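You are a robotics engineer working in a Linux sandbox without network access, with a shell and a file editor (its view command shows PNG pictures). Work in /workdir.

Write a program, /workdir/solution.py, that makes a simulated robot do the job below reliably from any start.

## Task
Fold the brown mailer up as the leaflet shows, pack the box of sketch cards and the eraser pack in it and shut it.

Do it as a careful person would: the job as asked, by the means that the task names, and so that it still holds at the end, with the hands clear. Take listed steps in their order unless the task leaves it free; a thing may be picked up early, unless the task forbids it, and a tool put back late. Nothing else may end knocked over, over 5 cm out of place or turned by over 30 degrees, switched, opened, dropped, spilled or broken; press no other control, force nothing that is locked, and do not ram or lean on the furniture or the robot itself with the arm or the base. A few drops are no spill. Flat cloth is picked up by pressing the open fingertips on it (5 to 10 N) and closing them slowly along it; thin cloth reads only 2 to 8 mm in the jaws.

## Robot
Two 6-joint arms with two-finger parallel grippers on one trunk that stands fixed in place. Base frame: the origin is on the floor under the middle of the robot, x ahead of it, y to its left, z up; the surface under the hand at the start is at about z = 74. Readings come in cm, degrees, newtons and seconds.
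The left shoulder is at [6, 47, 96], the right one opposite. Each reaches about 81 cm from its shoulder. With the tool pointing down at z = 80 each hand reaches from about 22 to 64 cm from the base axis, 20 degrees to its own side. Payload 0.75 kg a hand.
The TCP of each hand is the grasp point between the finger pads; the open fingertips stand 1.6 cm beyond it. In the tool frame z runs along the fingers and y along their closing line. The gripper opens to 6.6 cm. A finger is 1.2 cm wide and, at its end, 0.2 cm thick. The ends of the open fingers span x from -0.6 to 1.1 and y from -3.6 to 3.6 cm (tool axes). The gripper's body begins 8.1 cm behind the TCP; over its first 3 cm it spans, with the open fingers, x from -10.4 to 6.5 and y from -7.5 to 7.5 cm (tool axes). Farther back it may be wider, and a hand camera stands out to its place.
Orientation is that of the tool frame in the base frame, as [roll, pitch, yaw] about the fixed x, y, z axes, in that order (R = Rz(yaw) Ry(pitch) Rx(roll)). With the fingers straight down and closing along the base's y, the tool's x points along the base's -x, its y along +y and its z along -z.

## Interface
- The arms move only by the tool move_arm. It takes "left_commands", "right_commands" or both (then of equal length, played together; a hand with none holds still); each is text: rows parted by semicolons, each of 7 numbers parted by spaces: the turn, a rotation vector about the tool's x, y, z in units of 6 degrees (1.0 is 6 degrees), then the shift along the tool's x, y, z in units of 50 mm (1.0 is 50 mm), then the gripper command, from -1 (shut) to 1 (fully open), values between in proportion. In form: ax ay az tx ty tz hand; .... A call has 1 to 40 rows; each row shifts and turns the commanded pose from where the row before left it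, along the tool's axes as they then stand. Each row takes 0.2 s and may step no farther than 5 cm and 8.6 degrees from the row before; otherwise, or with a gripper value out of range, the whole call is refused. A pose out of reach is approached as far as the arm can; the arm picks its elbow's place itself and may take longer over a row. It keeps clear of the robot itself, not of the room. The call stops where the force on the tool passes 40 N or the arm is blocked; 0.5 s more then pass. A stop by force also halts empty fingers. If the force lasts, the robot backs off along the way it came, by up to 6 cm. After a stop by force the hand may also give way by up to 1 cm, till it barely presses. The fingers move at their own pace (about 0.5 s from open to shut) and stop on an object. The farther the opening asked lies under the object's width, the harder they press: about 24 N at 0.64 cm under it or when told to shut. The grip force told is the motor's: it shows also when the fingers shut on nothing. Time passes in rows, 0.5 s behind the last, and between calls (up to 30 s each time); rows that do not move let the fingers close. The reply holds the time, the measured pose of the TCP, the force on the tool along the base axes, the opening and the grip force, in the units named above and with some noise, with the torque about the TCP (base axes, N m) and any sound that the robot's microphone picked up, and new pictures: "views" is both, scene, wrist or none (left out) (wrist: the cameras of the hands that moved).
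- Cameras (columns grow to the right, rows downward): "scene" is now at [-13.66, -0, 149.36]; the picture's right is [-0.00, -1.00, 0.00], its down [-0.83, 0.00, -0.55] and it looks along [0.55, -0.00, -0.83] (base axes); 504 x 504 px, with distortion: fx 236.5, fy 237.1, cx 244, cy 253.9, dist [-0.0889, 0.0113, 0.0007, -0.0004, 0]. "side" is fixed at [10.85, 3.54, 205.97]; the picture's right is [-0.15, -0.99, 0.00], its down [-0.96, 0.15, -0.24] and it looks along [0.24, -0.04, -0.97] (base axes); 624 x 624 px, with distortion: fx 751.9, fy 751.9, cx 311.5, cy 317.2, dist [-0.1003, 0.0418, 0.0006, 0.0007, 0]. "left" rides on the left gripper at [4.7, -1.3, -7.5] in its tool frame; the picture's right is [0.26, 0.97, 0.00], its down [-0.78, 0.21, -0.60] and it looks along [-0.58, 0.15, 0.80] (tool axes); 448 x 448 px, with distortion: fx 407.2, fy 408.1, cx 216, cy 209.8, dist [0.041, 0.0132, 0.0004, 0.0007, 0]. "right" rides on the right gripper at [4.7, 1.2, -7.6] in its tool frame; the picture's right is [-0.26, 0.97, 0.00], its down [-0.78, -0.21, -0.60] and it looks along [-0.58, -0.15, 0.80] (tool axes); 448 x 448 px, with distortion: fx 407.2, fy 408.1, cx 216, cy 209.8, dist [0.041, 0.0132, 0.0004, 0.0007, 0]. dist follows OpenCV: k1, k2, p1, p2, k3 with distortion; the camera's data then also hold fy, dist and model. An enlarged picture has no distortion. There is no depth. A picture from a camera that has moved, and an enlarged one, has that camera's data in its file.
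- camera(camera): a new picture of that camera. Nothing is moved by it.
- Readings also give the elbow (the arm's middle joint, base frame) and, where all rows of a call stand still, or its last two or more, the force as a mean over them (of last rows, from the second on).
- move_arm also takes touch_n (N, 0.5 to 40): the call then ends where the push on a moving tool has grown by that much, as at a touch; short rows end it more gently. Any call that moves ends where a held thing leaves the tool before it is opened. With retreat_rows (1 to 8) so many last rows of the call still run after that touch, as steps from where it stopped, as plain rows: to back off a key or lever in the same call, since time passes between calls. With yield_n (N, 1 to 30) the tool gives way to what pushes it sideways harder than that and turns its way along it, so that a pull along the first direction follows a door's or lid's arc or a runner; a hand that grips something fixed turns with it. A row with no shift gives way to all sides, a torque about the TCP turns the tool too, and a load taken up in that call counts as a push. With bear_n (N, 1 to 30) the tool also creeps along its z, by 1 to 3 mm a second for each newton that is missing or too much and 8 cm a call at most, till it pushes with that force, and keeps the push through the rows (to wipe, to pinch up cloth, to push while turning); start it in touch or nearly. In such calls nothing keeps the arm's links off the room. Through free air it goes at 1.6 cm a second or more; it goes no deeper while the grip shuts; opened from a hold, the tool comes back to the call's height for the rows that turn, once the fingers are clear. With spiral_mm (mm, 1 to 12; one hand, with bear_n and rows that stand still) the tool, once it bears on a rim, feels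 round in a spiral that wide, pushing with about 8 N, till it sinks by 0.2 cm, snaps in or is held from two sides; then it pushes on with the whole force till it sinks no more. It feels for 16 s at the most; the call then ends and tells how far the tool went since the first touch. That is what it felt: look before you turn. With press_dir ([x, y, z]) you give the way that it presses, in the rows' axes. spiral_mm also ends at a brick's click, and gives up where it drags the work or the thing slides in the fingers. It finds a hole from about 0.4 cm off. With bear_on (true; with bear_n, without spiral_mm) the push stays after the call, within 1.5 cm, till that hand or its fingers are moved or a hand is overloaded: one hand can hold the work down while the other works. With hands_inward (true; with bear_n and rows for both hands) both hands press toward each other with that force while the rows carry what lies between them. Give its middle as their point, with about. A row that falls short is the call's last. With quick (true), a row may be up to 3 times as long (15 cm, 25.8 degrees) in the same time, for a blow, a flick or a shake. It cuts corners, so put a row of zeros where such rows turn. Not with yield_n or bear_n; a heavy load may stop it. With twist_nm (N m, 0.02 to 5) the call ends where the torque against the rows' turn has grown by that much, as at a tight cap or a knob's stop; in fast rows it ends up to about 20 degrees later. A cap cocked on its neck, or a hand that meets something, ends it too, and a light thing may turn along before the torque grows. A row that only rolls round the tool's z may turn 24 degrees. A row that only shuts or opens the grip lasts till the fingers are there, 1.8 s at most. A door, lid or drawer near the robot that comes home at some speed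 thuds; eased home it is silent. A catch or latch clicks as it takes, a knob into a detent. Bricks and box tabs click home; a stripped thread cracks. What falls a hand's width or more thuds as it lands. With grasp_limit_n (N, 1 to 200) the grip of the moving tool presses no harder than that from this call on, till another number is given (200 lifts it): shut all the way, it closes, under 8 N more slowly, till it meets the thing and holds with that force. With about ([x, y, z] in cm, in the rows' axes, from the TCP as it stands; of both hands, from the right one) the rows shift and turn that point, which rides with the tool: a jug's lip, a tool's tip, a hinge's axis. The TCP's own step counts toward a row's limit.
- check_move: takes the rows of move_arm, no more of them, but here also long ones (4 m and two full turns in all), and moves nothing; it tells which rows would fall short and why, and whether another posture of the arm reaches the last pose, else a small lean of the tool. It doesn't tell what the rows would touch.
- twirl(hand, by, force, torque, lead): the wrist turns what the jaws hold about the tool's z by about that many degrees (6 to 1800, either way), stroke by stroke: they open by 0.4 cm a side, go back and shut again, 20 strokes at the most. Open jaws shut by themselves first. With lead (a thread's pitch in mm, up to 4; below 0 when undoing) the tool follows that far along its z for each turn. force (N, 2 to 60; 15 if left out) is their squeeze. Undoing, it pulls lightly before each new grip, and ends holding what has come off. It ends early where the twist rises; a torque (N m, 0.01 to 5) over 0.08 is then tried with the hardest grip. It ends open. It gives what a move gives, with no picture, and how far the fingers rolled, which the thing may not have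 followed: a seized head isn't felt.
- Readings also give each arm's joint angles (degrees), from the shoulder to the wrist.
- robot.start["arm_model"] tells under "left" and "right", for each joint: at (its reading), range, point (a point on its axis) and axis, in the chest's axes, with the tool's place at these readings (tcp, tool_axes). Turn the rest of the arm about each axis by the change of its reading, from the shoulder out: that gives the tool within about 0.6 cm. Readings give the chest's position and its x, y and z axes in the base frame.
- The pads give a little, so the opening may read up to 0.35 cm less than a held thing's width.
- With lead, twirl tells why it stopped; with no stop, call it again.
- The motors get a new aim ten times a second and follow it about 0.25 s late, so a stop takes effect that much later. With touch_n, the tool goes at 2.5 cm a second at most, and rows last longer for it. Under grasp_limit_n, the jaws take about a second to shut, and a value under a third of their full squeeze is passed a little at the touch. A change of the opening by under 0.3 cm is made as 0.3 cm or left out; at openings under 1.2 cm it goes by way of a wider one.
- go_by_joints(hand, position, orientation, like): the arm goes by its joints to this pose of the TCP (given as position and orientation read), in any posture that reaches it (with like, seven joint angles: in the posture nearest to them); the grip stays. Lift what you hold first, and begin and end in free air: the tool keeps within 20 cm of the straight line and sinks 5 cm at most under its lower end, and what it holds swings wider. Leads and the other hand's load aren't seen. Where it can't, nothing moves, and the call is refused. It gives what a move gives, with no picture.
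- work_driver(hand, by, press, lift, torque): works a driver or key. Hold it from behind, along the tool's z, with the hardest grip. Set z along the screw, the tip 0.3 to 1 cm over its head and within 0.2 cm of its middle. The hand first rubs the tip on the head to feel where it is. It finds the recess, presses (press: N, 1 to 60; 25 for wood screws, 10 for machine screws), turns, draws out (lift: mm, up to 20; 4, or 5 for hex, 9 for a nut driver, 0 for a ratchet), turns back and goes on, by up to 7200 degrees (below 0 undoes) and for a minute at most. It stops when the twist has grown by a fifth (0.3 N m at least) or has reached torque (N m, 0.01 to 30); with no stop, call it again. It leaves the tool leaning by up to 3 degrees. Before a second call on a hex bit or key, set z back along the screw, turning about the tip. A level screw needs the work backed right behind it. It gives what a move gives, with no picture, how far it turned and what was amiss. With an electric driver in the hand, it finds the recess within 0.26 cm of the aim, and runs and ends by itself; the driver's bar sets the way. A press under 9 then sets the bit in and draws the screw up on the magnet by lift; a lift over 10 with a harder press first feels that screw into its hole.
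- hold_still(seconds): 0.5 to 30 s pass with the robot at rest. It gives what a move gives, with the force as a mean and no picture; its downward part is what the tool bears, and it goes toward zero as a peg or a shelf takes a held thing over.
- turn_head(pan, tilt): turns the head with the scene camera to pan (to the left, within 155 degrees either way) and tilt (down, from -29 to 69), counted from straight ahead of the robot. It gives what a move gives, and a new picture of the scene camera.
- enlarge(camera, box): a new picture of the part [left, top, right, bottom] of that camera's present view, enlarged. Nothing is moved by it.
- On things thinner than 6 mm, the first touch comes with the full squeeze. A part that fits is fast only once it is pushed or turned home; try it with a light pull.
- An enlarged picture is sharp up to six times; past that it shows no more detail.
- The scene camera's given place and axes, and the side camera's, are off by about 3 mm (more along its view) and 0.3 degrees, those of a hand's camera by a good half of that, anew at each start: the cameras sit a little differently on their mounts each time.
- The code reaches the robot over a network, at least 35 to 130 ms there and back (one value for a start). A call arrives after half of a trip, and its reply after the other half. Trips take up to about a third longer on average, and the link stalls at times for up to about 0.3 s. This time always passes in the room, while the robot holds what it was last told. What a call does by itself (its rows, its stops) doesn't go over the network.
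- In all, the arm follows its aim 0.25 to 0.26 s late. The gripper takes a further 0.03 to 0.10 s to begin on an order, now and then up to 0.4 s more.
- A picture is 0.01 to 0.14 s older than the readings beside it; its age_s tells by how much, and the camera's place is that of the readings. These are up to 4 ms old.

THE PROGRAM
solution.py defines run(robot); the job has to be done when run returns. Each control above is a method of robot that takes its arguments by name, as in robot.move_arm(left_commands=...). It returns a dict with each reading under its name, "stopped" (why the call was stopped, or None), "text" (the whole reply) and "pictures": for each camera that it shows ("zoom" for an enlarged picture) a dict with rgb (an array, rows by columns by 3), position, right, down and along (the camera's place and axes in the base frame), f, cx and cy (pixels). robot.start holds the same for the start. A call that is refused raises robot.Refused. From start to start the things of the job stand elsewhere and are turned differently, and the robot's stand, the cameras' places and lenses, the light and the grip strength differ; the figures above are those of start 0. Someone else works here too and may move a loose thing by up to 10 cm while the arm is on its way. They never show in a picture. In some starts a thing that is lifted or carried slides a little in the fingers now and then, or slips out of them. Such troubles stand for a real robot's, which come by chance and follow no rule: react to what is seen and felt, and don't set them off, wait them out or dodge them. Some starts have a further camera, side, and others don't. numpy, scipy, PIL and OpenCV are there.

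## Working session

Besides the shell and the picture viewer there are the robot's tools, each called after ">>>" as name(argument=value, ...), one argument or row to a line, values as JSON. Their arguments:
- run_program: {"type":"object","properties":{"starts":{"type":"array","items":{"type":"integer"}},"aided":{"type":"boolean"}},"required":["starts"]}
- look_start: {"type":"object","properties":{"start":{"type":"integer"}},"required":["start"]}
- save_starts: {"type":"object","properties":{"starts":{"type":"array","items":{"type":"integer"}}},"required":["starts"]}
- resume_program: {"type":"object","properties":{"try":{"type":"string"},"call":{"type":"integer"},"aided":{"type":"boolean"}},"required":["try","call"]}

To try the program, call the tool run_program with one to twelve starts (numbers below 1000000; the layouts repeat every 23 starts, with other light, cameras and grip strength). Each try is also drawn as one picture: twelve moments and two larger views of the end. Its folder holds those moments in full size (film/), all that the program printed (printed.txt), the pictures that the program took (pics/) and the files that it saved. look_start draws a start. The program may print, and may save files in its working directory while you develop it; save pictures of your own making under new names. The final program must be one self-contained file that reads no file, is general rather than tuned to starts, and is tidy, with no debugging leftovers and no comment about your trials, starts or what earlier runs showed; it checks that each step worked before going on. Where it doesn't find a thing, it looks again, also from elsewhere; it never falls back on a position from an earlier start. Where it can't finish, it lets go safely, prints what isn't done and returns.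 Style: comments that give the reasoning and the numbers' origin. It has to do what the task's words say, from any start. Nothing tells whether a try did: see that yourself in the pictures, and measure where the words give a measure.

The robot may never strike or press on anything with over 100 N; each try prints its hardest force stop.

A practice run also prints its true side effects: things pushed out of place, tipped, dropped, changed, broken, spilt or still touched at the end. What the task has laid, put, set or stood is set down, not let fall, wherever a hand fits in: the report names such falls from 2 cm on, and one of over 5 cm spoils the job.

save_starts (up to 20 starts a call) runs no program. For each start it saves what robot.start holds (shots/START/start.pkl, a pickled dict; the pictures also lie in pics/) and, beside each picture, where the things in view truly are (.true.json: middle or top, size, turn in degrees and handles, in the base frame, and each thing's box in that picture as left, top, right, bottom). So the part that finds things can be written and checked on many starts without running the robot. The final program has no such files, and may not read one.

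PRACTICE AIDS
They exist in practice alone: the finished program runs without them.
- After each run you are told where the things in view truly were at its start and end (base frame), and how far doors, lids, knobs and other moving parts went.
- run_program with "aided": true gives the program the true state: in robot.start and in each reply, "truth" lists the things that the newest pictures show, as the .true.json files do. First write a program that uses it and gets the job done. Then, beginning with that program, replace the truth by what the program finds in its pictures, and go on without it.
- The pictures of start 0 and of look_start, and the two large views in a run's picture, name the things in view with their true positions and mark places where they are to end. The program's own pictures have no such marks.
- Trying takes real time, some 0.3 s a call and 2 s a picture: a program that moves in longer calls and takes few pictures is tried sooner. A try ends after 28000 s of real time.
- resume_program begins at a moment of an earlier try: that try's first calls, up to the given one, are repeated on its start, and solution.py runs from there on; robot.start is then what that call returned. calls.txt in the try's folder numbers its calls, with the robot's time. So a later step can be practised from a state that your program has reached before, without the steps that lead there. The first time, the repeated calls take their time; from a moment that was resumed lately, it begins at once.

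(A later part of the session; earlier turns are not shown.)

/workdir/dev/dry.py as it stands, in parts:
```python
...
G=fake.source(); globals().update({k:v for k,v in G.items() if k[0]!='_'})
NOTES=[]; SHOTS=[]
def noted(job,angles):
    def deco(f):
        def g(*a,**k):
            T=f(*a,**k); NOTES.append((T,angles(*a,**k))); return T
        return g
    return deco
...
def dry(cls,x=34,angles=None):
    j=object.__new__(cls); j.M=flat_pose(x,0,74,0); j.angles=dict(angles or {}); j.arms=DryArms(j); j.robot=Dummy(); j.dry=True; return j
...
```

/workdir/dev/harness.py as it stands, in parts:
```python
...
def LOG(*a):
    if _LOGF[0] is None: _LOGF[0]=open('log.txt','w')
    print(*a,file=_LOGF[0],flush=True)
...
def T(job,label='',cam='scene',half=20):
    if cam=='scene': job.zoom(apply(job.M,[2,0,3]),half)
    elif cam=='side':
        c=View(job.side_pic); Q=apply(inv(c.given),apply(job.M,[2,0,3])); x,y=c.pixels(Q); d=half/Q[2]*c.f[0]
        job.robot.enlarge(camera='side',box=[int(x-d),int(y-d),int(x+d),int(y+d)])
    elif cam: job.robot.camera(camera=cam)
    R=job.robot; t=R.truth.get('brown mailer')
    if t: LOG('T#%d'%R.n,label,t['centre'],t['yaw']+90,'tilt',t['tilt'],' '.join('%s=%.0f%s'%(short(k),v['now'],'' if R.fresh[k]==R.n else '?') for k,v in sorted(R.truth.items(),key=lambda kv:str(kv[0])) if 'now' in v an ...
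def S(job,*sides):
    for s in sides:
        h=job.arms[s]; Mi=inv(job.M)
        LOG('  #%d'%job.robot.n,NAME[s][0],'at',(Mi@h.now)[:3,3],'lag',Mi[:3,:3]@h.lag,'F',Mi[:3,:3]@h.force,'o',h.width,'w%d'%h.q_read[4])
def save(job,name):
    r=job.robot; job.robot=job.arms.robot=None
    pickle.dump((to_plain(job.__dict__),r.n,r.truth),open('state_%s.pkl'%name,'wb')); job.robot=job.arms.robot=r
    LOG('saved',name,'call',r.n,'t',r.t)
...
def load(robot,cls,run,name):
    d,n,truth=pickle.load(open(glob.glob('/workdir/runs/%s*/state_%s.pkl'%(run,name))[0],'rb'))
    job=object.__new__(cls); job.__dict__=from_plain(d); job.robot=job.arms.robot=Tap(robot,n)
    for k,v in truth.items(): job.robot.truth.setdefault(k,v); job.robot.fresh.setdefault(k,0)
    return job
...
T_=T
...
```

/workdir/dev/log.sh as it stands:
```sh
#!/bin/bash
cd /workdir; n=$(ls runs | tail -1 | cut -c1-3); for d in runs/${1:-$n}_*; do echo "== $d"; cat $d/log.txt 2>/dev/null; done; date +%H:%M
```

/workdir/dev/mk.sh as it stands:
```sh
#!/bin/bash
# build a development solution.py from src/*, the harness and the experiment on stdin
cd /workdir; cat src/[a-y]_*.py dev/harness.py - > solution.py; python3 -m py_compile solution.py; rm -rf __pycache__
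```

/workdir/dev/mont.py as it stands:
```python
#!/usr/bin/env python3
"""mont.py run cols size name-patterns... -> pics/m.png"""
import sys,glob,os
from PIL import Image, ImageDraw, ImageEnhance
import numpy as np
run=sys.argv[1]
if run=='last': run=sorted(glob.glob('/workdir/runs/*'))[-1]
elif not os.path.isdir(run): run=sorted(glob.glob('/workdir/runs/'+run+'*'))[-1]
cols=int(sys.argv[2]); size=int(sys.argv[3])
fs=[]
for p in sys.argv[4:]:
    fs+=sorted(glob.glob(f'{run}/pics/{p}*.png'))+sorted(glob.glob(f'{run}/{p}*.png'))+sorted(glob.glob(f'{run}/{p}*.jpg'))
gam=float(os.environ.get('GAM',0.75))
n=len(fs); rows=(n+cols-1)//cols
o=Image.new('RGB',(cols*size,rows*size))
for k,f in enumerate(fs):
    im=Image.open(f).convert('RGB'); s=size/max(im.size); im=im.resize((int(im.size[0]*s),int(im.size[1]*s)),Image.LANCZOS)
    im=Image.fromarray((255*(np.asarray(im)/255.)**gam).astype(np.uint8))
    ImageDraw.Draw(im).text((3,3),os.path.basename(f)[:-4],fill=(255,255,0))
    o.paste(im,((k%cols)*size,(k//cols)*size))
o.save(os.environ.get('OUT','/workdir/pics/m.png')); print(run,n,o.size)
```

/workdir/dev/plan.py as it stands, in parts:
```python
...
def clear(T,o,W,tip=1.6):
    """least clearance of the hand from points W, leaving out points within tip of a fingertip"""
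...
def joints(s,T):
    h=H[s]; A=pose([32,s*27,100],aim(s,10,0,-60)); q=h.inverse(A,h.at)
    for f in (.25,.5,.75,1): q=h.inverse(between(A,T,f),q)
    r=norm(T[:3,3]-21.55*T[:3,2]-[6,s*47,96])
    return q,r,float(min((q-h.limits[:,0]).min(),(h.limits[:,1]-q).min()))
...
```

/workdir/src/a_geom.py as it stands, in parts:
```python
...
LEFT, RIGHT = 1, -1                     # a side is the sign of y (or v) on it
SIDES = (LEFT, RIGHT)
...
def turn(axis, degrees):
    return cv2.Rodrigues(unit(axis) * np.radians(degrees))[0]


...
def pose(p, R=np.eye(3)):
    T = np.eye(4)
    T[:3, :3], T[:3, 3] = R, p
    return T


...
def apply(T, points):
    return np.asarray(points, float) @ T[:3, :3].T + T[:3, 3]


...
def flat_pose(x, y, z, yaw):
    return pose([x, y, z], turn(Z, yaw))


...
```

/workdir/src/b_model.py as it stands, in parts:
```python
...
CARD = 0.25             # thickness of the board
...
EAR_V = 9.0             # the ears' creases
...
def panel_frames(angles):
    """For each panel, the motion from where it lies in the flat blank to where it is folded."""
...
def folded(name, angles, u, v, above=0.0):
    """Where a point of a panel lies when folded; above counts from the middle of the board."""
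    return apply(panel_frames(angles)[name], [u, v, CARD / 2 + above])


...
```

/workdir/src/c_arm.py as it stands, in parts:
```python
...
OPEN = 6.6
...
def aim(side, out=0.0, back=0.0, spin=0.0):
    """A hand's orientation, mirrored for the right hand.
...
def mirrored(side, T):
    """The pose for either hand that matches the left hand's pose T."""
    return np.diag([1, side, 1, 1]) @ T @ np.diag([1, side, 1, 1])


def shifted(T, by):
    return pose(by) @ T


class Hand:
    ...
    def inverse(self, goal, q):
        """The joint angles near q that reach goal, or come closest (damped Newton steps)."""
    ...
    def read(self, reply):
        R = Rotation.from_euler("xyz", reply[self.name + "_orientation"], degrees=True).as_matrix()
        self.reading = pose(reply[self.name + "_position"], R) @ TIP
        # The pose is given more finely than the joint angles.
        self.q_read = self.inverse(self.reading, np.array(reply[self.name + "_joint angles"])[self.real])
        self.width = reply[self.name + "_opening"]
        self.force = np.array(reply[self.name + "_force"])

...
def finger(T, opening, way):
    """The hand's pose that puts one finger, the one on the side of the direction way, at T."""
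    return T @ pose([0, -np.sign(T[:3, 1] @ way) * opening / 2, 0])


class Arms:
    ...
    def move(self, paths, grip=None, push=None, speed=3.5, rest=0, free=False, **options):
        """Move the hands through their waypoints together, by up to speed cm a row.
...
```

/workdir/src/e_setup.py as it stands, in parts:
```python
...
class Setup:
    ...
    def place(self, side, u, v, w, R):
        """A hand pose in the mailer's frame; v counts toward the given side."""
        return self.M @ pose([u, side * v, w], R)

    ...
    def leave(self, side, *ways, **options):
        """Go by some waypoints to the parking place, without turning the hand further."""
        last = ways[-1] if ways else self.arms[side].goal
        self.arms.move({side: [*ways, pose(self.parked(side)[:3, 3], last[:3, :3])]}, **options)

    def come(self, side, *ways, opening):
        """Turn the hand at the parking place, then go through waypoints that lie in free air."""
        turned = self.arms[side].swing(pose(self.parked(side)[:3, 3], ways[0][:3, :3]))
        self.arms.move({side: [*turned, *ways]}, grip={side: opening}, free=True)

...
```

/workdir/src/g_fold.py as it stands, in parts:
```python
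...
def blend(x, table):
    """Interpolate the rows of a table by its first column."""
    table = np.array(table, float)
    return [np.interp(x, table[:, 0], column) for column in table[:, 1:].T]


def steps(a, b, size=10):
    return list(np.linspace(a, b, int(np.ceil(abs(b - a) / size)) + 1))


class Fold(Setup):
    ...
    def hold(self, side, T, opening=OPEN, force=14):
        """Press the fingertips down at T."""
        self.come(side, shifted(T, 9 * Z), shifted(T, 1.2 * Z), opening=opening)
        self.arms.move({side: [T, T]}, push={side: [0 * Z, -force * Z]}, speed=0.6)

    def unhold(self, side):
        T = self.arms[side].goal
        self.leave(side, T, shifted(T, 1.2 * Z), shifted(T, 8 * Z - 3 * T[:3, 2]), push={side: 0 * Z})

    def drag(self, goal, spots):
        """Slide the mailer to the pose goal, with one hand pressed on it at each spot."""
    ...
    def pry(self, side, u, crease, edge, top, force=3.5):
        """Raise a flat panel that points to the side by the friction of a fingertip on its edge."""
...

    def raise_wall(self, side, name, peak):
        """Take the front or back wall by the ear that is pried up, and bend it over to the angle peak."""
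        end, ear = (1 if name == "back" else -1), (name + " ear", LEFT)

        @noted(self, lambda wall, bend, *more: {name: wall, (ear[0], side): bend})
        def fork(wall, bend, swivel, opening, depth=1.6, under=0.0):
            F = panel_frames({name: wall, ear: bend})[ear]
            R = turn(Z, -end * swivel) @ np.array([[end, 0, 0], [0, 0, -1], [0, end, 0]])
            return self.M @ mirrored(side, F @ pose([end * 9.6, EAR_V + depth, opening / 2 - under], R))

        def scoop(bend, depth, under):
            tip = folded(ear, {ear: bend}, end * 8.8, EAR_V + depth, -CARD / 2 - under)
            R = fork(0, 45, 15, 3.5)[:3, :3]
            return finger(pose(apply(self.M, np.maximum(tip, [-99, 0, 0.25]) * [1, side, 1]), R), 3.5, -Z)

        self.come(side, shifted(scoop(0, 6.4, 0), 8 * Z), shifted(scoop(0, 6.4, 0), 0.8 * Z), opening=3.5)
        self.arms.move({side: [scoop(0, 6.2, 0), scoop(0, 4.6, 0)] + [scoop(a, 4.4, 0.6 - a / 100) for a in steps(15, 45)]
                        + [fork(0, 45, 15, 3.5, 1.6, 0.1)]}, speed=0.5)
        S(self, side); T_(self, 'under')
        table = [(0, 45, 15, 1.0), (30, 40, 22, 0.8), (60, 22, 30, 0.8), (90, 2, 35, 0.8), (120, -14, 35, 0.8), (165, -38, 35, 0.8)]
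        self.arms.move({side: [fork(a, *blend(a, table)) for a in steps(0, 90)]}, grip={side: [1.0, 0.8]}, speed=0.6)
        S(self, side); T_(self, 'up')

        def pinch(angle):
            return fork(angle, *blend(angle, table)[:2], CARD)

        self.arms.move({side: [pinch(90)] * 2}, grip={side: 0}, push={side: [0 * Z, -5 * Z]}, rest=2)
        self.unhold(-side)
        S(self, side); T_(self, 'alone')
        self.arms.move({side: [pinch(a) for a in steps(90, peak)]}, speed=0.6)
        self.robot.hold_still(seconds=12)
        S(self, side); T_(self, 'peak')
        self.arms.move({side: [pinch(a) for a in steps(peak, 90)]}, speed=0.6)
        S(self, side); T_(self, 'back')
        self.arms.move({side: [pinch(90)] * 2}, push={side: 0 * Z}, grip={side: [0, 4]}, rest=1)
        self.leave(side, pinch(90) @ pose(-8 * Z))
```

>>> resume_program(
  try="021_start2",
  call=29,
  aided=true,
)

```text
start 2: the program ran to its end; ended at 141 s after 29 calls; force stops 0; side effects: none; picture: runs/023_start2/film.png
truly, at the start (base frame, cm): brown mailer middle [36.1, 1.2, 74.1], turned -97.0 degrees; box of sketch cards middle [46.7, -21.0, 74.9], turned 114.0 degrees; brown mailer inside top [36.5, 1.1, 74.3], turned -97.0 degrees; eraser pack middle [49.8, 29.0, 74.9], turned 160.0 degrees; brown mailer right wall top middle [34.3, -13.7, 74.1], turned to 0.0 degrees (shut 90.0, open 0.0); brown mailer right outer wall middle [34.7, -10.7, 74.1], turned to -0.0 degrees (shut 90.0, open 0.0); brown mailer right inner wall middle [34.0, -16.6, 74.1], turned to 0.0 degrees (shut 90.0, open 0.0); brown mailer right front ear middle [26.3, -9.3, 74.1], turned to -0.0 degrees (shut 90.0, open 0.0); brown mailer right back ear middle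 [43.1, -11.3, 74.1], turned to 0.0 degrees (shut 90.0, open 0.0); brown mailer left front ear middle [29.1, 13.7, 74.1], turned to -0.0 degrees (shut 90.0, open 0.0); brown mailer left outer wall middle [37.5, 13.1, 74.1], turned to -0.0 degrees (shut 90.0, open 0.0); brown mailer left wall top middle [37.9, 16.1, 74.1], turned to 0.0 degrees (shut 90.0, open 0.0); brown mailer front wall middle [27.6, 2.2, 74.1], turned to 0.0 degrees (shut 90.0, open 0.0); brown mailer left inner wall middle [38.2, 19.0, 74.1], turned to 0.0 degrees (shut 90.0, open 0.0); brown mailer back wall middle [44.6, 0.2, 74.1], turned to -0.0 degrees (shut 90.0, open 0.0); brown mailer right lid wing middle [51.9, -10.9, 74.1], turned to 0.0 degrees (shut 90.0, open 0.0)
truly, at the end (base frame, cm): brown mailer middle [33.3, 0.2, 74.1], turned -100.0 degrees; box of sketch cards middle [46.7, -21.0, 74.9], turned 114.0 degrees; brown mailer inside top [33.7, 0.1, 74.3], turned -100.0 degrees; eraser pack middle [49.8, 29.0, 74.9], turned 160.0 degrees; brown mailer right lid wing middle [38.2, -11.0, 85.3], turned to 0.0 degrees (shut 90.0, open 0.0); brown mailer left lid wing middle [41.8, 8.9, 85.3], turned to 0.0 degrees (shut 90.0, open 0.0); brown mailer left inner wall middle [36.5, 17.8, 74.4], turned to 1.3 degrees (shut 90.0, open 0.0); brown mailer tuck flap middle [40.7, -1.2, 93.2], turned to 0.0 degrees (shut 90.0, open 0.0); brown mailer right inner wall middle [30.1, -17.5, 74.2], turned to -0.0 degrees (shut 90.0, open 0.0); brown mailer right back ear middle [37.6, -12.4, 76.6], turned to -8.3 degrees (shut 90.0, open 0.0); brown mailer left wall top middle [36.0, 14.9, 74.2], turned to 1.3 degrees (shut 90.0, open 0.0); brown mailer right wall top middle [30.6, -14.6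, 74.2], turned to 0.2 degrees (shut 90.0, open 0.0); board clip middle [45.8, 44.5, 77.9], turned -90.0 degrees; brown mailer left front ear middle [27.1, 13.1, 74.2], turned to 0.8 degrees (shut 90.0, open 0.0); brown mailer left back ear middle [41.2, 10.5, 76.7], turned to 3.9 degrees (shut 90.0, open 0.0); brown mailer left outer wall middle [35.4, 12.0, 74.2], turned to 0.7 degrees (shut 90.0, open 0.0)
truly, parts that move: brown mailer right wall top turns from 90 (shut) to 0 (open) degrees: 0 at the start, 0 to 0.2 on the way, 0.2 at the end; brown mailer right outer wall turns from 90 (shut) to 0 (open) degrees: -0 at the start, -0 to -0 on the way, 0 at the end; brown mailer right inner wall turns from 90 (shut) to 0 (open) degrees: 0 at the start, 0 to 0 on the way, -0 at the end; brown mailer right front ear turns from 90 (shut) to 0 (open) degrees: -0 at the start, -0 to -0 on the way, 0 at the end; brown mailer right back ear turns from 90 (shut) to 0 (open) degrees: 0 at the start, -20.1 to 0 on the way, -8.3 at the end; brown mailer left front ear turns from 90 (shut) to 0 (open) degrees: -0 at the start, -0 to 0.8 on the way, 0.8 at the end; brown mailer left outer wall turns from 90 (shut) to 0 (open) degrees: -0 at the start, -0 to 1.8 on the way, 0.7 at the end; brown mailer left wall top turns from 90 (shut) to 0 (open) degrees: 0 at the start, 0 to 1.8 on the way, 1.3 at the end
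```

```bash
cd /workdir; dev/log.sh; dev/mont.py last 3 400 05 06 07
```

```text
== runs/023_start2
  #33 l at [ 7.95 12.32  0.43] lag [ 0.05  0.03 -0.06] F [-3.01  8.16  5.4 ] o 4.32 w44
  #34 l at [ 7.95 11.58  2.33] lag [ 0.05 -0.15  0.33] F [-5.15 10.93  2.6 ] o 4.3 w76
T#35 pried [34.9, 0.2, 74.2] 0.0 tilt 0 BEl=31
T#41 after pry [34.9, 0.3, 74.1] -1.0 tilt 0 BEl=10
saved pried call 41 t 87.9
  #44 l at [9.7  9.29 2.05] lag [-0.1  -0.23  0.29] F [-5.05  3.53  2.7 ] o 3.52 w57
T#45 under [34.9, 0.3, 74.1] -1.0 tilt 0 BEl=38
  #46 l at [ 6.31 11.9   2.68] lag [-0.74 -1.31  1.15] F [  5.69   0.88 -10.9 ] o 1.06 w42
T#47 up [34.9, 0.3, 74.2] -1.0 tilt 0 BEl=20 back=62
  #49 l at [ 5.75 11.32  2.72] lag [ 0.1  -0.72  1.1 ] F [-2.33  2.17  1.8 ] o 0.21 w43
T#50 alone [34.2, -0.1, 74.2] -4.0 tilt 1 BEl=6 back=87
  #52 l at [ 3.37 10.89  2.66] lag [-0.35 -0.52 -0.07] F [3.38 1.15 4.5 ] o 0.35 w28
T#53 peak [32.6, -0.3, 74.2] -5.0 tilt 0 BEr=-20 BEl=-27 back=145 front=1
  #54 l at [ 5.4  11.12  2.74] lag [ 0.44 -0.52  1.09] F [-3.73  2.45  0.9 ] o 0.21 w43
T#55 back [32.9, 0.4, 75.5] -11.0 tilt 6 BEr=-8 BEl=12 FEl=1 Inl=1 Oul=2 Rml=2 back=90 front=1
T#58 after raise [33.3, 0.2, 74.1] -10.0 tilt 0 BEr=-8 BEl=4 FEl=1 Inl=1 Oul=1 Rml=1 back=85? front=1?
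saved b1 call 58 t 140.6
04:28
/workdir/runs/023_start2 7 (1200, 1200)
```

View /workdir/pics/m.png

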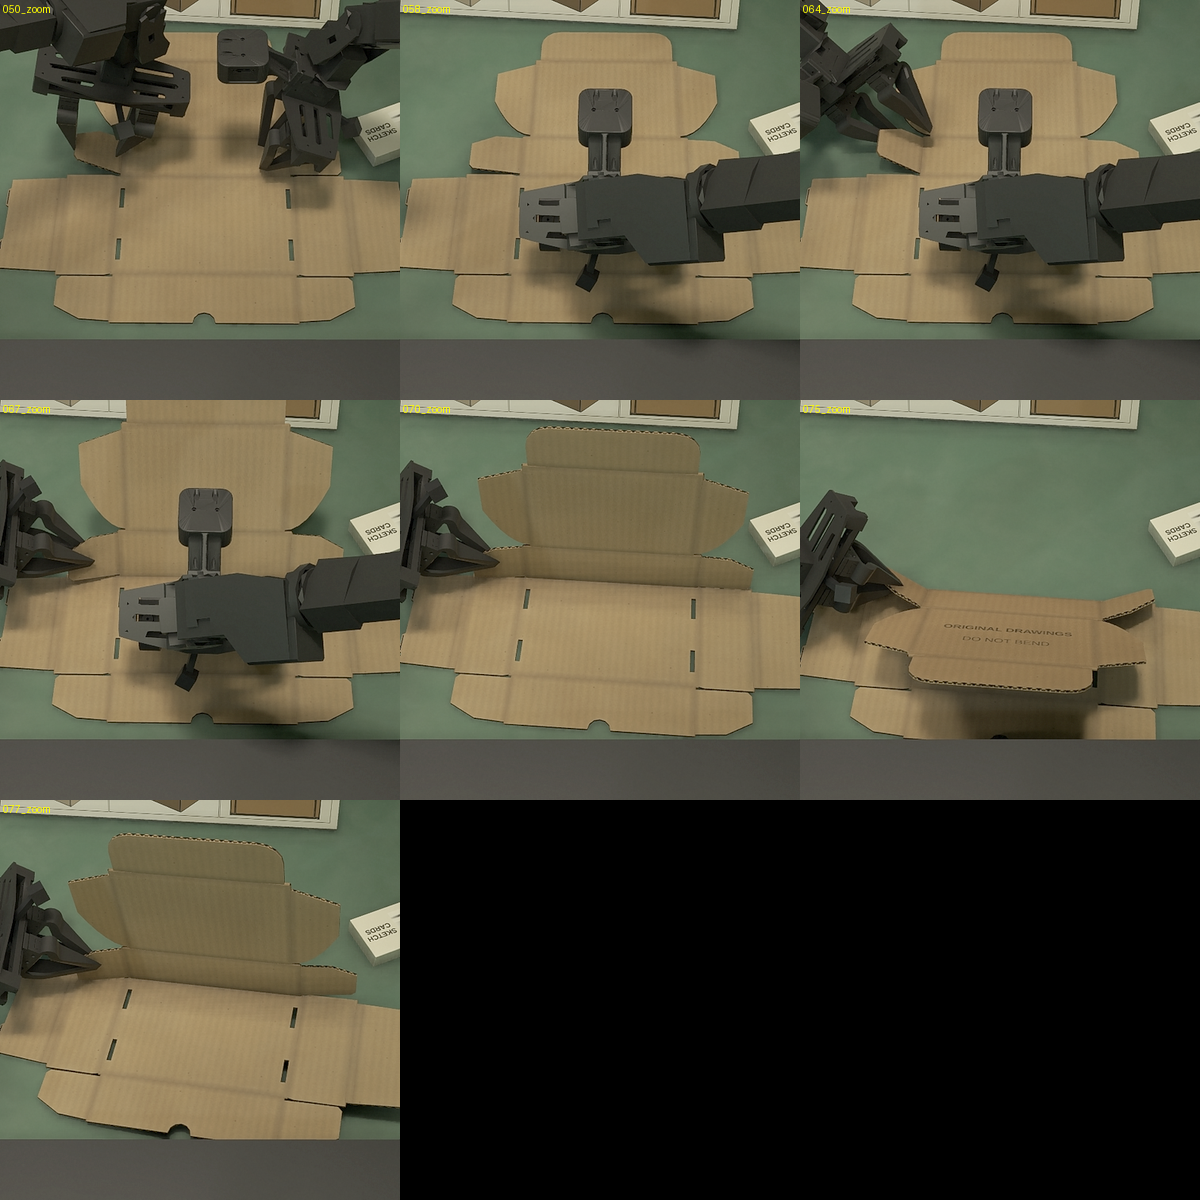

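```bash
cd /workdir; cat >> dev/harness.py <<'EOF'
def Q(job,s,label=''):
    h=job.arms[s]; LOG('  q',label,h.q_read.astype(int),'err',h.q_goal-h.q_read,'way',h.way.round(0).astype(int),'lag',h.lag,'F',h.force)
EOF
dev/mk.sh <<'EOF'
def run(robot):
    j=load(robot,Fold,'021','drag'); side=LEFT; name='back'; end=1; ear=('back ear',LEFT)
    def fork(wall, bend, swivel, opening, depth=1.6, under=0.0):
        F = panel_frames({name: wall, ear: bend})[ear]
        R = turn(Z, -end * swivel) @ np.array([[end, 0, 0], [0, 0, -1], [0, end, 0]])
        return j.M @ mirrored(side, F @ pose([end * 9.6, EAR_V + depth, opening / 2 - under], R))
    table = [(0, 45, 15, 1.0), (30, 40, 22, 0.8), (60, 22, 30, 0.8), (90, 2, 35, 0.8), (120, -14, 35, 0.8), (165, -38, 35, 0.8)]
    LOG('sag',j.arms[side].sag)
    for up in (5,0.5):
        P=lambda a: shifted(fork(a,*blend(a,table)),up*Z)
        j.come(side,shifted(P(0),3*Z),P(0),opening=1); Q(j,side,'start')
        for a in (30,60,90,120,150,120,90,60):
            j.arms.move({side:P(a)},speed=.6); Q(j,side,a)
        j.leave(side,shifted(P(60),5*Z))
EOF
```

```text
(no output)
```

>>> resume_program(
  try="021_start2",
  call=29,
)

```text
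start 2: the program ran to its end; ended at 109 s after 21 calls; force stops 0; side effects: none; picture: runs/024_start2/film.png
truly, at the start (base frame, cm): brown mailer middle [36.1, 1.2, 74.1], turned -97.0 degrees; box of sketch cards middle [46.7, -21.0, 74.9], turned 114.0 degrees; brown mailer inside top [36.5, 1.1, 74.3], turned -97.0 degrees; eraser pack middle [49.8, 29.0, 74.9], turned 160.0 degrees; brown mailer right wall top middle [34.3, -13.7, 74.1], turned to 0.0 degrees (shut 90.0, open 0.0); brown mailer right outer wall middle [34.7, -10.7, 74.1], turned to -0.0 degrees (shut 90.0, open 0.0); brown mailer right inner wall middle [34.0, -16.6, 74.1], turned to 0.0 degrees (shut 90.0, open 0.0); brown mailer right front ear middle [26.3, -9.3, 74.1], turned to -0.0 degrees (shut 90.0, open 0.0); brown mailer right back ear middle [43.1, -11.3, 74.1], turned to 0.0 degrees (shut 90.0, open 0.0); brown mailer left front ear middle [29.1, 13.7, 74.1], turned to -0.0 degrees (shut 90.0, open 0.0); brown mailer left outer wall middle [37.5, 13.1, 74.1], turned to -0.0 degrees (shut 90.0, open 0.0); brown mailer left wall top middle [37.9, 16.1, 74.1], turned to 0.0 degrees (shut 90.0, open 0.0); brown mailer front wall middle [27.6, 2.2, 74.1], turned to 0.0 degrees (shut 90.0, open 0.0); brown mailer left inner wall middle [38.2, 19.0, 74.1], turned to 0.0 degrees (shut 90.0, open 0.0); brown mailer back wall middle [44.6, 0.2, 74.1], turned to -0.0 degrees (shut 90.0, open 0.0); brown mailer right lid wing middle [51.9, -10.9, 74.1], turned to 0.0 degrees (shut 90.0, open 0.0)
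truly, at the end (base frame, cm): brown mailer middle [34.9, 0.2, 74.2], turned -90.0 degrees; box of sketch cards middle [46.7, -21.0, 74.9], turned 114.0 degrees; brown mailer inside top [35.3, 0.2, 74.3], turned -90.0 degrees; eraser pack middle [49.8, 29.0, 74.9], turned 160.0 degrees; brown mailer left inner wall middle [35.0, 18.1, 74.2], turned to -0.0 degrees (shut 90.0, open 0.0); brown mailer right inner wall middle [34.8, -17.7, 74.2], turned to -0.0 degrees (shut 90.0, open 0.0); brown mailer left wall top middle [35.0, 15.2, 74.2], turned to 0.1 degrees (shut 90.0, open 0.0); brown mailer right wall top middle [34.8, -14.8, 74.2], turned to 0.2 degrees (shut 90.0, open 0.0); board clip middle [45.8, 44.5, 77.9], turned -90.0 degrees; brown mailer left outer wall middle [35.0, 12.2, 74.1], turned to -0.0 degrees (shut 90.0, open 0.0); brown mailer right outer wall middle [34.8, -11.8, 74.2], turned to -0.0 degrees (shut 90.0, open 0.0); brown mailer left front ear middle [26.6, 11.8, 74.2], turned to 0.0 degrees (shut 90.0, open 0.0); brown mailer right front ear middle [26.4, -11.3, 74.2], turned to 0.0 degrees (shut 90.0, open 0.0); stump cup middle [34.0, 51.0, 77.0], turned -80.0 degrees; brown mailer left back ear middle [43.4, 11.7, 74.2], turned to 0.0 degrees (shut 90.0, open 0.0); brown mailer right back ear middle [43.2, -11.5, 74.2], turned to 0.0 degrees (shut 90.0, open 0.0)
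truly, parts that move: brown mailer right wall top turns from 90 (shut) to 0 (open) degrees: 0 at the start, 0 to 0.2 on the way, 0.2 at the end; brown mailer right outer wall turns from 90 (shut) to 0 (open) degrees: -0 at the start, -0 to -0 on the way, -0 at the end; brown mailer right inner wall turns from 90 (shut) to 0 (open) degrees: 0 at the start, 0 to 0 on the way, -0 at the end; brown mailer right front ear turns from 90 (shut) to 0 (open) degrees: -0 at the start, -0 to -0 on the way, 0 at the end; brown mailer right back ear turns from 90 (shut) to 0 (open) degrees: 0 at the start, 0 to 0 on the way, 0 at the end; brown mailer left front ear turns from 90 (shut) to 0 (open) degrees: -0 at the start, -0 to -0 on the way, 0 at the end; brown mailer left outer wall turns from 90 (shut) to 0 (open) degrees: -0 at the start, -0 to -0 on the way, -0 at the end; brown mailer left wall top turns from 90 (shut) to 0 (open) degrees: 0 at the start, 0 to 0.1 on the way, 0.1 at the end
```

```bash
cd /workdir; dev/log.sh
```

```text
== runs/024_start2
sag [ 0.02 -0.74  0.08  0.22 -0.54 -0.04]
  q start [ 27  43  84  56  59 169] err [-0.19 -0.04 -0.75 -0.24  0.55  0.03] way [ 1  1  1  1 -1 -1] lag [ 0.31 -0.02  0.38] F [-4.1  1.5  2. ]
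  q 30 [ 29  33  99  65  42 139] err [ 0.03 -0.37  0.64  0.64 -0.2  -0.73] way [ 1 -1  1  1 -1 -1] lag [-0.16  0.04  0.1 ] F [ 4.7 -1.4 -2.7]
  q 60 [ 28  31 109  84  42  88] err [ 0.05  0.01  0.31  0.48  0.19 -0.44] way [-1 -1  1  1  1 -1] lag [-0.18 -0.02 -0.05] F [ 3.8 -2.5 -2.7]
  q 90 [ 28  29 112  89  43  49] err [ 0.15  0.1   0.21  0.2   0.49 -0.63] way [ 0 -1  1  1  1 -1] lag [-0.33 -0.11 -0.05] F [ 2.6 -2.1 -3.1]
  q 120 [ 31  26 118  98  36   8] err [-0.1   0.23  0.09  0.27  0.62 -0.34] way [ 1 -1  1  1 -1 -1] lag [-0.14 -0.02 -0.07] F [ 2.2 -2.2 -1.9]
  q 150 [ 39  23 125 123  24 -42] err [-0.17  0.41  0.15  0.31  0.85 -0.65] way [ 1 -1  1  1 -1 -1] lag [-0.11  0.   -0.19] F [ 2.8 -2.3 -2.9]
  q 120 [ 31  26 118  98  37   8] err [ 0.12  0.15  0.33  0.87  0.39 -0.97] way [-1  1 -1 -1  1  1] lag [-0.23 -0.07 -0.08] F [-3.4  1.3  1.1]
  q 90 [ 28  29 112  89  43  48] err [ 0.07  0.17 -0.05  0.02  0.32 -0.12] way [-1  1 -1 -1  1  1] lag [-0.14 -0.09 -0.04] F [-4.   2.1  1.6]
  q 60 [ 28  31 109  85  42  88] err [ 0.18  0.02  0.1  -0.04  0.28 -0.03] way [-1  1 -1 -1 -1  1] lag [-0.27 -0.12 -0.02] F [-3.5  2.   2.7]
  q start [ 26  49  82  58  57 165] err [-0.01 -0.05  0.01 -0.21  0.28 -0.15] way [ 1  1 -1  1 -1 -1] lag [-0.1   0.05  0.04] F [-5.1  2.6  2.5]
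  q 30 [ 29  39  99  72  40 130] err [ 0.07 -0.15  0.23  0.36 -0.25 -0.09] way [ 1 -1  1  1 -1 -1] lag [-0.01 -0.02  0.05] F [ 4.4 -2.7 -2.7]
  q 60 [ 28  37 108  91  42  80] err [ 0.    0.09  0.14  0.46  0.46 -0.58] way [-1 -1  1  1  1 -1] lag [-0.14 -0.07  0.03] F [ 2.9 -1.5 -3.2]
  q 90 [ 28  37 111  95  43  39] err [ 0.13  0.17  0.05 -0.07  0.27 -0.16] way [ 0 -1  1  1  1 -1] lag [-0.23 -0.08 -0.1 ] F [ 2.6 -2.6 -1.9]
  q 120 [ 31  34 117 106  38  -1] err [ 0.01  0.26  0.13  0.46  0.4  -0.66] way [ 1 -1  1  1 -1 -1] lag [-0.13 -0.02 -0.12] F [ 3.2 -1.3 -4.7]
  q 150 [ 39  31 124 134  29 -54] err [-0.11  0.3   0.01  0.05  0.38 -0.07] way [ 1 -1  1  1 -1 -1] lag [-0.03  0.03 -0.15] F [ 3.1 -1.7 -3.2]
  q 120 [ 31  34 117 107  38  -2] err [ 0.01  0.39 -0.24 -0.22  0.35  0.13] way [-1  1 -1 -1  1  1] lag [-0.08 -0.09 -0.15] F [-3.5  1.7  1.3]
  q 90 [ 28  36 111  95  43  39] err [-0.02  0.25 -0.15 -0.06  0.31  0.3 ] way [-1  1 -1 -1  1  1] lag [-0.05 -0.05 -0.07] F [-3.7  1.2  2.7]
  q 60 [ 28  37 108  91  42  79] err [0.08 0.15 0.05 0.14 0.21 0.03] way [-1  1 -1 -1 -1  1] lag [-0.15 -0.06 -0.08] F [-3.5  1.8  1.5]
04:30
```

```bash
cd /workdir; python3 - <<'EOF'
s=open('src/g_fold.py').read()
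s=s[:s.index("    def raise_wall")]+'''    def raise_wall(self, side, name, peak):
        """Take the front or back wall by the ear that is pried up, and bend it over to the angle peak."""
        end, ear = (1 if name == "back" else -1), (name + " ear", LEFT)

        @noted(self, lambda wall, *more: {name: wall, (ear[0], side): blend(wall, EAR_BEND)[0]})
        def at(wall, beside=0.0, depth=1.6, swivel=36):
            F = panel_frames({name: wall, ear: blend(wall, EAR_BEND)[0]})[ear]
            R = turn(Z, -end * swivel) @ np.array([[end, 0, 0], [0, 0, -1], [0, end, 0]])
            return self.M @ mirrored(side, F @ pose([end * 9.4, EAR_V + depth, CARD / 2 + beside], R))

        def scoop(bend, depth, under):
            tip = folded(ear, {ear: bend}, end * 8.6, EAR_V + depth, -CARD / 2 - under)
            R = at(0, 0, 0, SW)[:3, :3]
            return finger(pose(apply(self.M, np.maximum(tip, [-99, 0, 0.33]) * [1, side, 1]), R), 3.5, -Z)

        self.come(side, shifted(scoop(0, 6.4, 0), 8 * Z), shifted(scoop(0, 6.4, 0), 0.8 * Z), opening=3.5)
        self.arms.move({side: [scoop(0, 6.2, 0), scoop(0, 4.6, 0)] + [scoop(a, 4.4, 0.6 - a / 100) for a in steps(15, 45)]
                        + [at(0, 1.5), at(6, 1.0), at(15, 0.3), at(15), at(15)]},
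                       grip={side: [3.5] * 7 + [2.5, 1.0, 0.4, 0]}, speed=0.5, rest=2)
        S(self, side); T_(self, 'pinched')
        self.arms.move({side: [at(a) for a in steps(15, 90)]}, speed=0.6)
        S(self, side); T_(self, 'up')
        self.arms.move({}, push={side: -3 * Z})
        self.unhold(-side)
        S(self, side); T_(self, 'alone')
        self.arms.move({side: [at(a) for a in steps(90, peak)]}, speed=0.6)
        self.robot.hold_still(seconds=12)
        S(self, side); T_(self, 'peak')
        self.arms.move({side: [at(a) for a in steps(peak, 90)]}, speed=0.6)
        S(self, side); T_(self, 'back')
        self.arms.move({side: [at(90)] * 2}, push={side: 0 * Z}, grip={side: [0, 4]}, rest=1)
        self.leave(side, at(90) @ pose(-8 * Z))


SW = 25
EAR_BEND = [(0, 48), (30, 42), (60, 24), (90, 2), (120, -14), (165, -38)]
'''
open('src/g_fold.py','w').write(s)
EOF
dev/dry.py <<'EOF'
for sw in (15,25,36):
  G['SW']=sw; print(sw)
  j=dry(Fold)
  j.hold(RIGHT,j.place(RIGHT,-1,0,CARD,aim(RIGHT,0,-30,0)),OPEN,14)
  j.raise_wall(LEFT,'back',155)
print('front'); NOTES.clear(); G['SW']=25
j=dry(Fold,40,{'back':88})
j.hold(RIGHT,j.place(RIGHT,-8.3,6,CARD,aim(RIGHT,25,0,-90)),3.0)
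j.pry(LEFT,-8,9,14.42,36)
j.unhold(RIGHT)
j.hold(RIGHT,j.place(RIGHT,0,4,CARD,aim(RIGHT,25,0,0)),4,14)
j.raise_wall(LEFT,'front',155)
EOF
```

```text
15
come:556 [16] l:limit6=1.4@4
raise_wall:720 [28] l:limit6=-4.9@18 l:BEl/f=-0.0@26
raise_wall:724 [24] l:BEl/f=-0.2@22
raise_wall:726 [1] l:BEl/f=-0.0@0
raise_wall:729 [22] l:BEl/f=-0.2@2
raise_wall:732 [22] l:BEl/f=-0.2@20
raise_wall:734 [4] l:BEl/f=-0.0@0
25
come:556 [40] l:limit6=7.1@39
come:556 [12] l:limit6=1.5@0
raise_wall:720 [28] l:limit6=-4.9@18 l:BEl/f=-0.0@26
raise_wall:724 [24] l:BEl/f=-0.2@22
raise_wall:726 [1] l:BEl/f=-0.0@0
raise_wall:729 [22] l:BEl/f=-0.2@2
raise_wall:732 [22] l:BEl/f=-0.2@20
raise_wall:734 [4] l:BEl/f=-0.0@0
36
come:556 [40] l:limit6=1.3@38
come:556 [10] l:limit6=-1.9@5
raise_wall:720 [28] l:limit6=-4.9@18 l:BEl/f=-0.0@26
raise_wall:724 [24] l:BEl/f=-0.2@22
raise_wall:726 [1] l:BEl/f=-0.0@0
raise_wall:729 [22] l:BEl/f=-0.2@2
raise_wall:732 [22] l:BEl/f=-0.2@20
raise_wall:734 [4] l:BEl/f=-0.0@0
front
come:556 [29] r:tuck/d405=-0.3@26 r:lid/d405=-0.9@26 r:Wgr/d405=-1.6@28
hold:659 [6] r:lid/d405=-0.9@2 r:tuck/d405=1.0@0 r:Wgr/d405=-1.6@0 r:floor/f=0.0@2
come:556 [22] l:jump=-40.4@15 l:pitch=11.2@15 l:limit4=1.7@20
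raise_wall:720 [28] l:limit4=-34.1@18 r:floor/f=0.0@16 r:lid/d405=-0.9@16 r:Wgr/d405=-1.6@16 l:plate/wrist=0.8@18 l:FEl/f=-0.0@26
raise_wall:724 [24] l:limit4=-9.3@0 l:FEl/f=-0.2@22 r:floor/f=0.0@0 r:lid/d405=-0.9@0 r:Wgr/d405=-1.6@0
raise_wall:726 [1] l:FEl/f=-0.0@0 r:floor/f=0.0@0 r:lid/d405=-0.9@0 r:Wgr/d405=-1.6@0
leave:551 [15] r:floor/f=0.0@0 r:lid/d405=-0.9@0 r:Wgr/d405=-1.6@0 r:tuck/d405=-0.1@4
raise_wall:729 [22] l:FEl/f=-0.2@2 l:Wgl/cam=0.7@21
raise_wall:732 [22] l:FEl/f=-0.2@20 l:Wgl/cam=0.7@0
raise_wall:734 [4] l:FEl/f=-0.0@0
```

```bash
cd /workdir; cat > /tmp/p.py <<'EOF'
exec(open('/workdir/dev/plan.py').read())
def at(M,name,wall,e,sw):
    end=1 if name=='back' else -1; ear=(name+' ear',1)
    F = panel_frames({name: wall, ear: e})[ear]
    R = turn(Z, -end * sw) @ np.array([[end, 0, 0], [0, 0, -1], [0, end, 0]])
    return M @ F @ pose([end * 9.4, 10.6, .125], R)
for name,x,y in (('back',34,0),('front',40,0),('front',40,-3),('front',43,0)):
  for sw in (36,):
    M=flat_pose(x,y,74,0); q=joints(1,at(M,name,90,2,sw))[0]; out={}
    for seq in ((90,60,45,30,20,10),(120,155)):
        qq=q
        for w in seq:
            e=blend(w,EAR_BEND)[0]; qq=H[1].inverse(at(M,name,w,e,sw),qq); out[w]=qq[3:].astype(int)
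    print(name,x,y,sw,' '.join('%d:%s'%(w,out[w]) for w in sorted(out)))
EOF
python3 /tmp/p.py
```

```text
back 34 0 36 10:[ 47  75 168] 20:[ 48  65 158] 30:[ 51  54 148] 45:[ 65  44 120] 60:[81 40 89] 90:[95 43 38] 120:[108  38  -5] 155:[147  30 -70]
front 40 0 36 10:[ 193   30 -117] 20:[171  21 -94] 30:[135  18 -56] 45:[109  27 -22] 60:[100  36  -2] 90:[101  44  30] 120:[87 47 75] 155:[ 63  58 133]
front 40 -3 36 10:[ 199   27 -121] 20:[177  18 -97] 30:[135  14 -52] 45:[108  24 -17] 60:[100  34   1] 90:[102  42  33] 120:[88 45 78] 155:[ 64  57 137]
front 43 0 36 10:[ 187   28 -115] 20:[161  19 -88] 30:[122  17 -46] 45:[100  28 -15] 60:[93 37  3] 90:[95 45 35] 120:[82 48 80] 155:[ 60  61 137]
```

```bash
cd /workdir; python3 - <<'EOF'
s=open('src/g_fold.py').read()
s=s[:s.index("    def raise_wall")]+'''    def raise_wall(self, side, name, peak):
        """Take the front or back wall by the ear that is pried up, and bend it over to the angle peak."""
        end, ear = (1 if name == "back" else -1), (name + " ear", LEFT)

        @noted(self, lambda wall: {name: wall, (ear[0], side): blend(wall, EAR_BEND)[0]})
        def at(wall):
            F = panel_frames({name: wall, ear: blend(wall, EAR_BEND)[0]})[ear]
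            R = turn(Z, -end * 36) @ np.array([[end, 0, 0], [0, 0, -1], [0, end, 0]])
            return self.M @ mirrored(side, F @ pose([end * 9.4, EAR_V + 1.6, CARD / 2], R))

        @noted(self, lambda wall, bend, *more: {name: wall, (ear[0], side): bend})
        def scoop(wall, bend, u, depth, opening, under=0.0):
            tip = folded(ear, {name: wall, ear: bend}, end * u, EAR_V + depth, -CARD / 2 - under)
            tip = apply(self.M, np.maximum(tip, [-99, 0, 0.3]) * [1, side, 1])
            return finger(pose(tip, at(25)[:3, :3]), opening, -Z)

        start = scoop(0, 0, 8.4, 6.3, 3.5)
        self.come(side, shifted(start, 8 * Z), shifted(start, 0.8 * Z), opening=3.5)
        self.arms.move({side: [start, scoop(0, 0, 8.4, 4.6, 3.5), scoop(0, 20, 8.5, 4.3, 3.5, 0.3),
                               scoop(0, 36, 8.7, 4.0, 3.5, 0.1), scoop(0, 38, 9.4, 1.6, 3.5, 0.1),
                               scoop(4, 36, 9.4, 1.6, 2.0), scoop(14, 33, 9.4, 1.6, 1.3), scoop(25, 30, 9.4, 1.6, 1.3), at(25)]},
                       grip={side: [3.5] * 5 + [2.0, 1.3, 1.3, 0]}, speed=0.4, rest=2)
        S(self, side); T_(self, 'pinched')
        self.arms.move({side: [at(a) for a in steps(25, 90)]}, speed=0.6)
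        S(self, side); T_(self, 'up')
        self.arms.move({}, push={side: -3 * Z})
        self.unhold(-side)
        S(self, side); T_(self, 'alone')
        self.arms.move({side: [at(a) for a in steps(90, peak)]}, speed=0.6)
        self.robot.hold_still(seconds=12)
        S(self, side); T_(self, 'peak')
        self.arms.move({side: [at(a) for a in steps(peak, 90)]}, speed=0.6)
        S(self, side); T_(self, 'back')
        self.arms.move({side: [at(90)] * 2}, push={side: 0 * Z}, grip={side: [0, 4]}, rest=1)
        self.leave(side, at(90) @ pose(-8 * Z))


EAR_BEND = [(25, 30), (60, 17), (90, 2), (120, -14), (165, -38)]
'''
open('src/g_fold.py','w').write(s)
EOF
dev/dry.py <<'EOF'
j=dry(Fold)
j.hold(RIGHT,j.place(RIGHT,-1,0,CARD,aim(RIGHT,0,-30,0)),OPEN,14)
j.raise_wall(LEFT,'back',155)
print('front'); NOTES.clear()
j=dry(Fold,39,{'back':88})
j.drag(flat_pose(40,0,74,0),{s:(-1,13) for s in SIDES})
j.hold(RIGHT,j.place(RIGHT,-8.3,6,CARD,aim(RIGHT,25,0,-90)),3.0)
j.pry(LEFT,-8,9,14.42,36)
j.unhold(RIGHT)
j.hold(RIGHT,j.place(RIGHT,-1,6,CARD,aim(RIGHT,35,-5,-90)),4,14)
j.raise_wall(LEFT,'front',155)
EOF
```

```text
raise_wall:722 [31] l:BEl/f=-0.3@22
raise_wall:727 [22] l:BEl/f=-0.2@10
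raise_wall:729 [1] l:BEl/f=-0.0@0
raise_wall:732 [22] l:BEl/f=-0.2@2
raise_wall:735 [22] l:BEl/f=-0.2@20
raise_wall:737 [4] l:BEl/f=-0.0@0
front
come:556 [14] r:Wgr/rail=0.4@12
hold:659 [6] r:Wgr/rail=0.3@2
come:556 [25] r:Wgr/rail=0.3@24
raise_wall:722 [30] r:Wgr/rail=0.3@0 l:FEl/f=-0.3@24 l:limit4=7.0@22
raise_wall:727 [22] l:limit4=8.4@0 l:FEl/f=-0.2@10 r:Wgr/rail=0.3@0 r:front/f=-0.3@20 r:FEr/f=-0.5@20
raise_wall:729 [1] l:FEl/f=-0.0@0 r:front/f=-0.3@0 r:FEr/f=-0.5@0 r:Wgr/rail=0.3@0
leave:551 [15] r:Wgr/rail=0.3@0
raise_wall:732 [22] l:FEl/f=-0.2@2 l:Wgl/cam=0.7@21
raise_wall:735 [22] l:FEl/f=-0.2@20 l:Wgl/cam=0.7@0
raise_wall:737 [4] l:FEl/f=-0.0@0
```

```bash
cd /workdir; sed -i 's/at(25)/at(30)/g; s/scoop(14, 33, 9.4, 1.6, 1.3), scoop(25, 30/scoop(16, 33, 9.4, 1.6, 1.5), scoop(30, 30/; s/\[2.0, 1.3, 1.3, 0\]/[2.2, 1.5, 1.3, 0]/; s/scoop(4, 36, 9.4, 1.6, 2.0)/scoop(4, 36, 9.4, 1.6, 2.2)/; s/steps(25, 90)/steps(30, 90)/; s/\[(25, 30), (60/[(30, 29), (60/' src/g_fold.py
dev/dry.py <<'EOF'
j=dry(Fold,40,{'back':92})
j.hold(RIGHT,j.place(RIGHT,-1,1,CARD,aim(RIGHT,0,-17,180)),OPEN,14)
j.raise_wall(LEFT,'front',155)
EOF
dev/mk.sh <<'EOF'
def run(robot):
    j=load(robot,Fold,'023','pried')
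    j.raise_wall(LEFT,'back',155)
    T(j,'after raise'); T(j,'','side')
    save(j,'b1')
EOF
```

```text
raise_wall:722 [31] l:FEl/f=-0.4@22
raise_wall:727 [19] l:FEl/f=-0.2@16
raise_wall:729 [1] l:FEl/f=-0.0@0
raise_wall:732 [22] l:FEl/f=-0.2@2 l:Wgl/cam=0.2@21
raise_wall:735 [22] l:FEl/f=-0.2@20 l:Wgl/cam=0.2@0
raise_wall:737 [4] l:FEl/f=-0.0@0
```

>>> resume_program(
  try="023_start2",
  call=41,
  aided=true,
)

```text
start 2: the program ran to its end; ended at 139 s after 17 calls; force stops 0; side effects: none; picture: runs/025_start2/film.png
truly, at the start (base frame, cm): brown mailer middle [36.1, 1.2, 74.1], turned -97.0 degrees; box of sketch cards middle [46.7, -21.0, 74.9], turned 114.0 degrees; brown mailer inside top [36.5, 1.1, 74.3], turned -97.0 degrees; eraser pack middle [49.8, 29.0, 74.9], turned 160.0 degrees; brown mailer right wall top middle [34.3, -13.7, 74.1], turned to 0.0 degrees (shut 90.0, open 0.0); brown mailer right outer wall middle [34.7, -10.7, 74.1], turned to -0.0 degrees (shut 90.0, open 0.0); brown mailer right inner wall middle [34.0, -16.6, 74.1], turned to 0.0 degrees (shut 90.0, open 0.0); brown mailer right front ear middle [26.3, -9.3, 74.1], turned to -0.0 degrees (shut 90.0, open 0.0); brown mailer right back ear middle [43.1, -11.3, 74.1], turned to 0.0 degrees (shut 90.0, open 0.0); brown mailer left front ear middle [29.1, 13.7, 74.1], turned to -0.0 degrees (shut 90.0, open 0.0); brown mailer left outer wall middle [37.5, 13.1, 74.1], turned to -0.0 degrees (shut 90.0, open 0.0); brown mailer left wall top middle [37.9, 16.1, 74.1], turned to 0.0 degrees (shut 90.0, open 0.0); brown mailer front wall middle [27.6, 2.2, 74.1], turned to 0.0 degrees (shut 90.0, open 0.0); brown mailer left inner wall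 middle [38.2, 19.0, 74.1], turned to 0.0 degrees (shut 90.0, open 0.0); brown mailer back wall middle [44.6, 0.2, 74.1], turned to -0.0 degrees (shut 90.0, open 0.0); brown mailer right lid wing middle [51.9, -10.9, 74.1], turned to 0.0 degrees (shut 90.0, open 0.0)
truly, at the end (base frame, cm): brown mailer middle [34.0, -0.1, 74.1], turned -95.0 degrees; box of sketch cards middle [46.7, -21.0, 74.9], turned 114.0 degrees; brown mailer inside top [34.4, -0.1, 74.3], turned -95.0 degrees; eraser pack middle [49.8, 29.0, 74.9], turned 160.0 degrees; brown mailer right lid wing middle [39.9, -10.8, 85.3], turned to 0.0 degrees (shut 90.0, open 0.0); brown mailer left lid wing middle [41.7, 9.4, 85.3], turned to 0.0 degrees (shut 90.0, open 0.0); brown mailer left inner wall middle [35.6, 17.8, 74.4], turned to 1.2 degrees (shut 90.0, open 0.0); brown mailer right inner wall middle [32.4, -17.9, 74.2], turned to -0.2 degrees (shut 90.0, open 0.0); brown mailer tuck flap middle [41.5, -0.8, 93.2], turned to 0.0 degrees (shut 90.0, open 0.0); brown mailer right wall top middle [32.6, -15.0, 74.2], turned to -0.2 degrees (shut 90.0, open 0.0); brown mailer left wall top middle [35.4, 14.8, 74.2], turned to 1.1 degrees (shut 90.0, open 0.0); brown mailer right back ear middle [39.5, -12.2, 76.6], turned to -9.7 degrees (shut 90.0, open 0.0); board clip middle [45.8, 44.5, 77.9], turned -90.0 degrees; brown mailer left back ear middle [41.2, 10.9, 76.7], turned to -0.7 degrees (shut 90.0, open 0.0); brown mailer right outer wall middle [32.9, -12.0, 74.2], turned to 0.2 degrees (shut 90.0, open 0.0); brown mailer left outer wall middle [35.1, 11.9, 74.2], turned to 0.8 degrees (shut 90.0, open 0.0)
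truly, parts that move: brown mailer right wall top turns from 90 (shut) to 0 (open) degrees: 0 at the start, -0.2 to 0.2 on the way, -0.2 at the end; brown mailer right outer wall turns from 90 (shut) to 0 (open) degrees: -0 at the start, -0 to 0.2 on the way, 0.2 at the end; brown mailer right inner wall turns from 90 (shut) to 0 (open) degrees: 0 at the start, -0.2 to 0 on the way, -0.2 at the end; brown mailer right front ear turns from 90 (shut) to 0 (open) degrees: -0 at the start, -0 to -0 on the way, 0 at the end; brown mailer right back ear turns from 90 (shut) to 0 (open) degrees: 0 at the start, -22.4 to 0 on the way, -9.7 at the end; brown mailer left front ear turns from 90 (shut) to 0 (open) degrees: -0 at the start, -0 to 1 on the way, 1 at the end; brown mailer left outer wall turns from 90 (shut) to 0 (open) degrees: -0 at the start, -0 to 2.3 on the way, 0.8 at the end; brown mailer left wall top turns from 90 (shut) to 0 (open) degrees: 0 at the start, 0 to 2.5 on the way, 1.1 at the end
```

```bash
cd /workdir; dev/log.sh
```

```text
== runs/025_start2
  #43 l at [ 8.65 10.89  1.92] lag [-0.11 -0.49  0.63] F [-6.44  3.11  0.4 ] o 0.6 w61
T#44 pinched [35.0, 0.2, 74.1] -1.0 tilt 0 BEl=37 back=9
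  #45 l at [ 6.15 11.47  2.8 ] lag [-0.31 -0.87  0.83] F [ 4.98  1.27 -9.2 ] o 0.21 w42
T#46 up [35.0, 0.2, 74.2] -1.0 tilt 0 BEl=4 back=87
  #48 l at [ 5.62 10.92  3.08] lag [ 0.23 -0.32  0.55] F [ 2.61 -0.66 -2.9 ] o 0.21 w42
T#49 alone [34.1, 0.0, 74.3] -4.0 tilt 1 BEl=6 back=88 front=1
  #51 l at [ 3.52 10.67  2.7 ] lag [-0.42 -0.32 -0.32] F [ 3.41 -1.05  0.9 ] o 0.39 w28
T#52 peak [32.9, -0.1, 74.2] -5.0 tilt 0 BEr=-22 BEl=-28 back=146 front=1
  #53 l at [ 5.62 10.93  3.07] lag [ 0.22 -0.33  0.55] F [-3.02  1.36  1.6 ] o 0.21 w42
T#54 back [33.9, -0.1, 76.0] -6.0 tilt 8 BEr=-10 BEl=7 FEl=1 Inl=2 Oul=2 Rml=2 back=90 front=1
T#57 after raise [34.0, -0.1, 74.1] -5.0 tilt 0 BEr=-10 BEl=-1 FEl=1? Inl=1 Oul=1 Rml=1 back=85? front=1?
T#58  [34.0, -0.1, 74.1] -5.0 tilt 0 BEr=-10 BEl=-1 FEl=1? Inl=1 Oul=1 Rml=1 back=85? front=1?
saved b1 call 58 t 139.2
04:33
```

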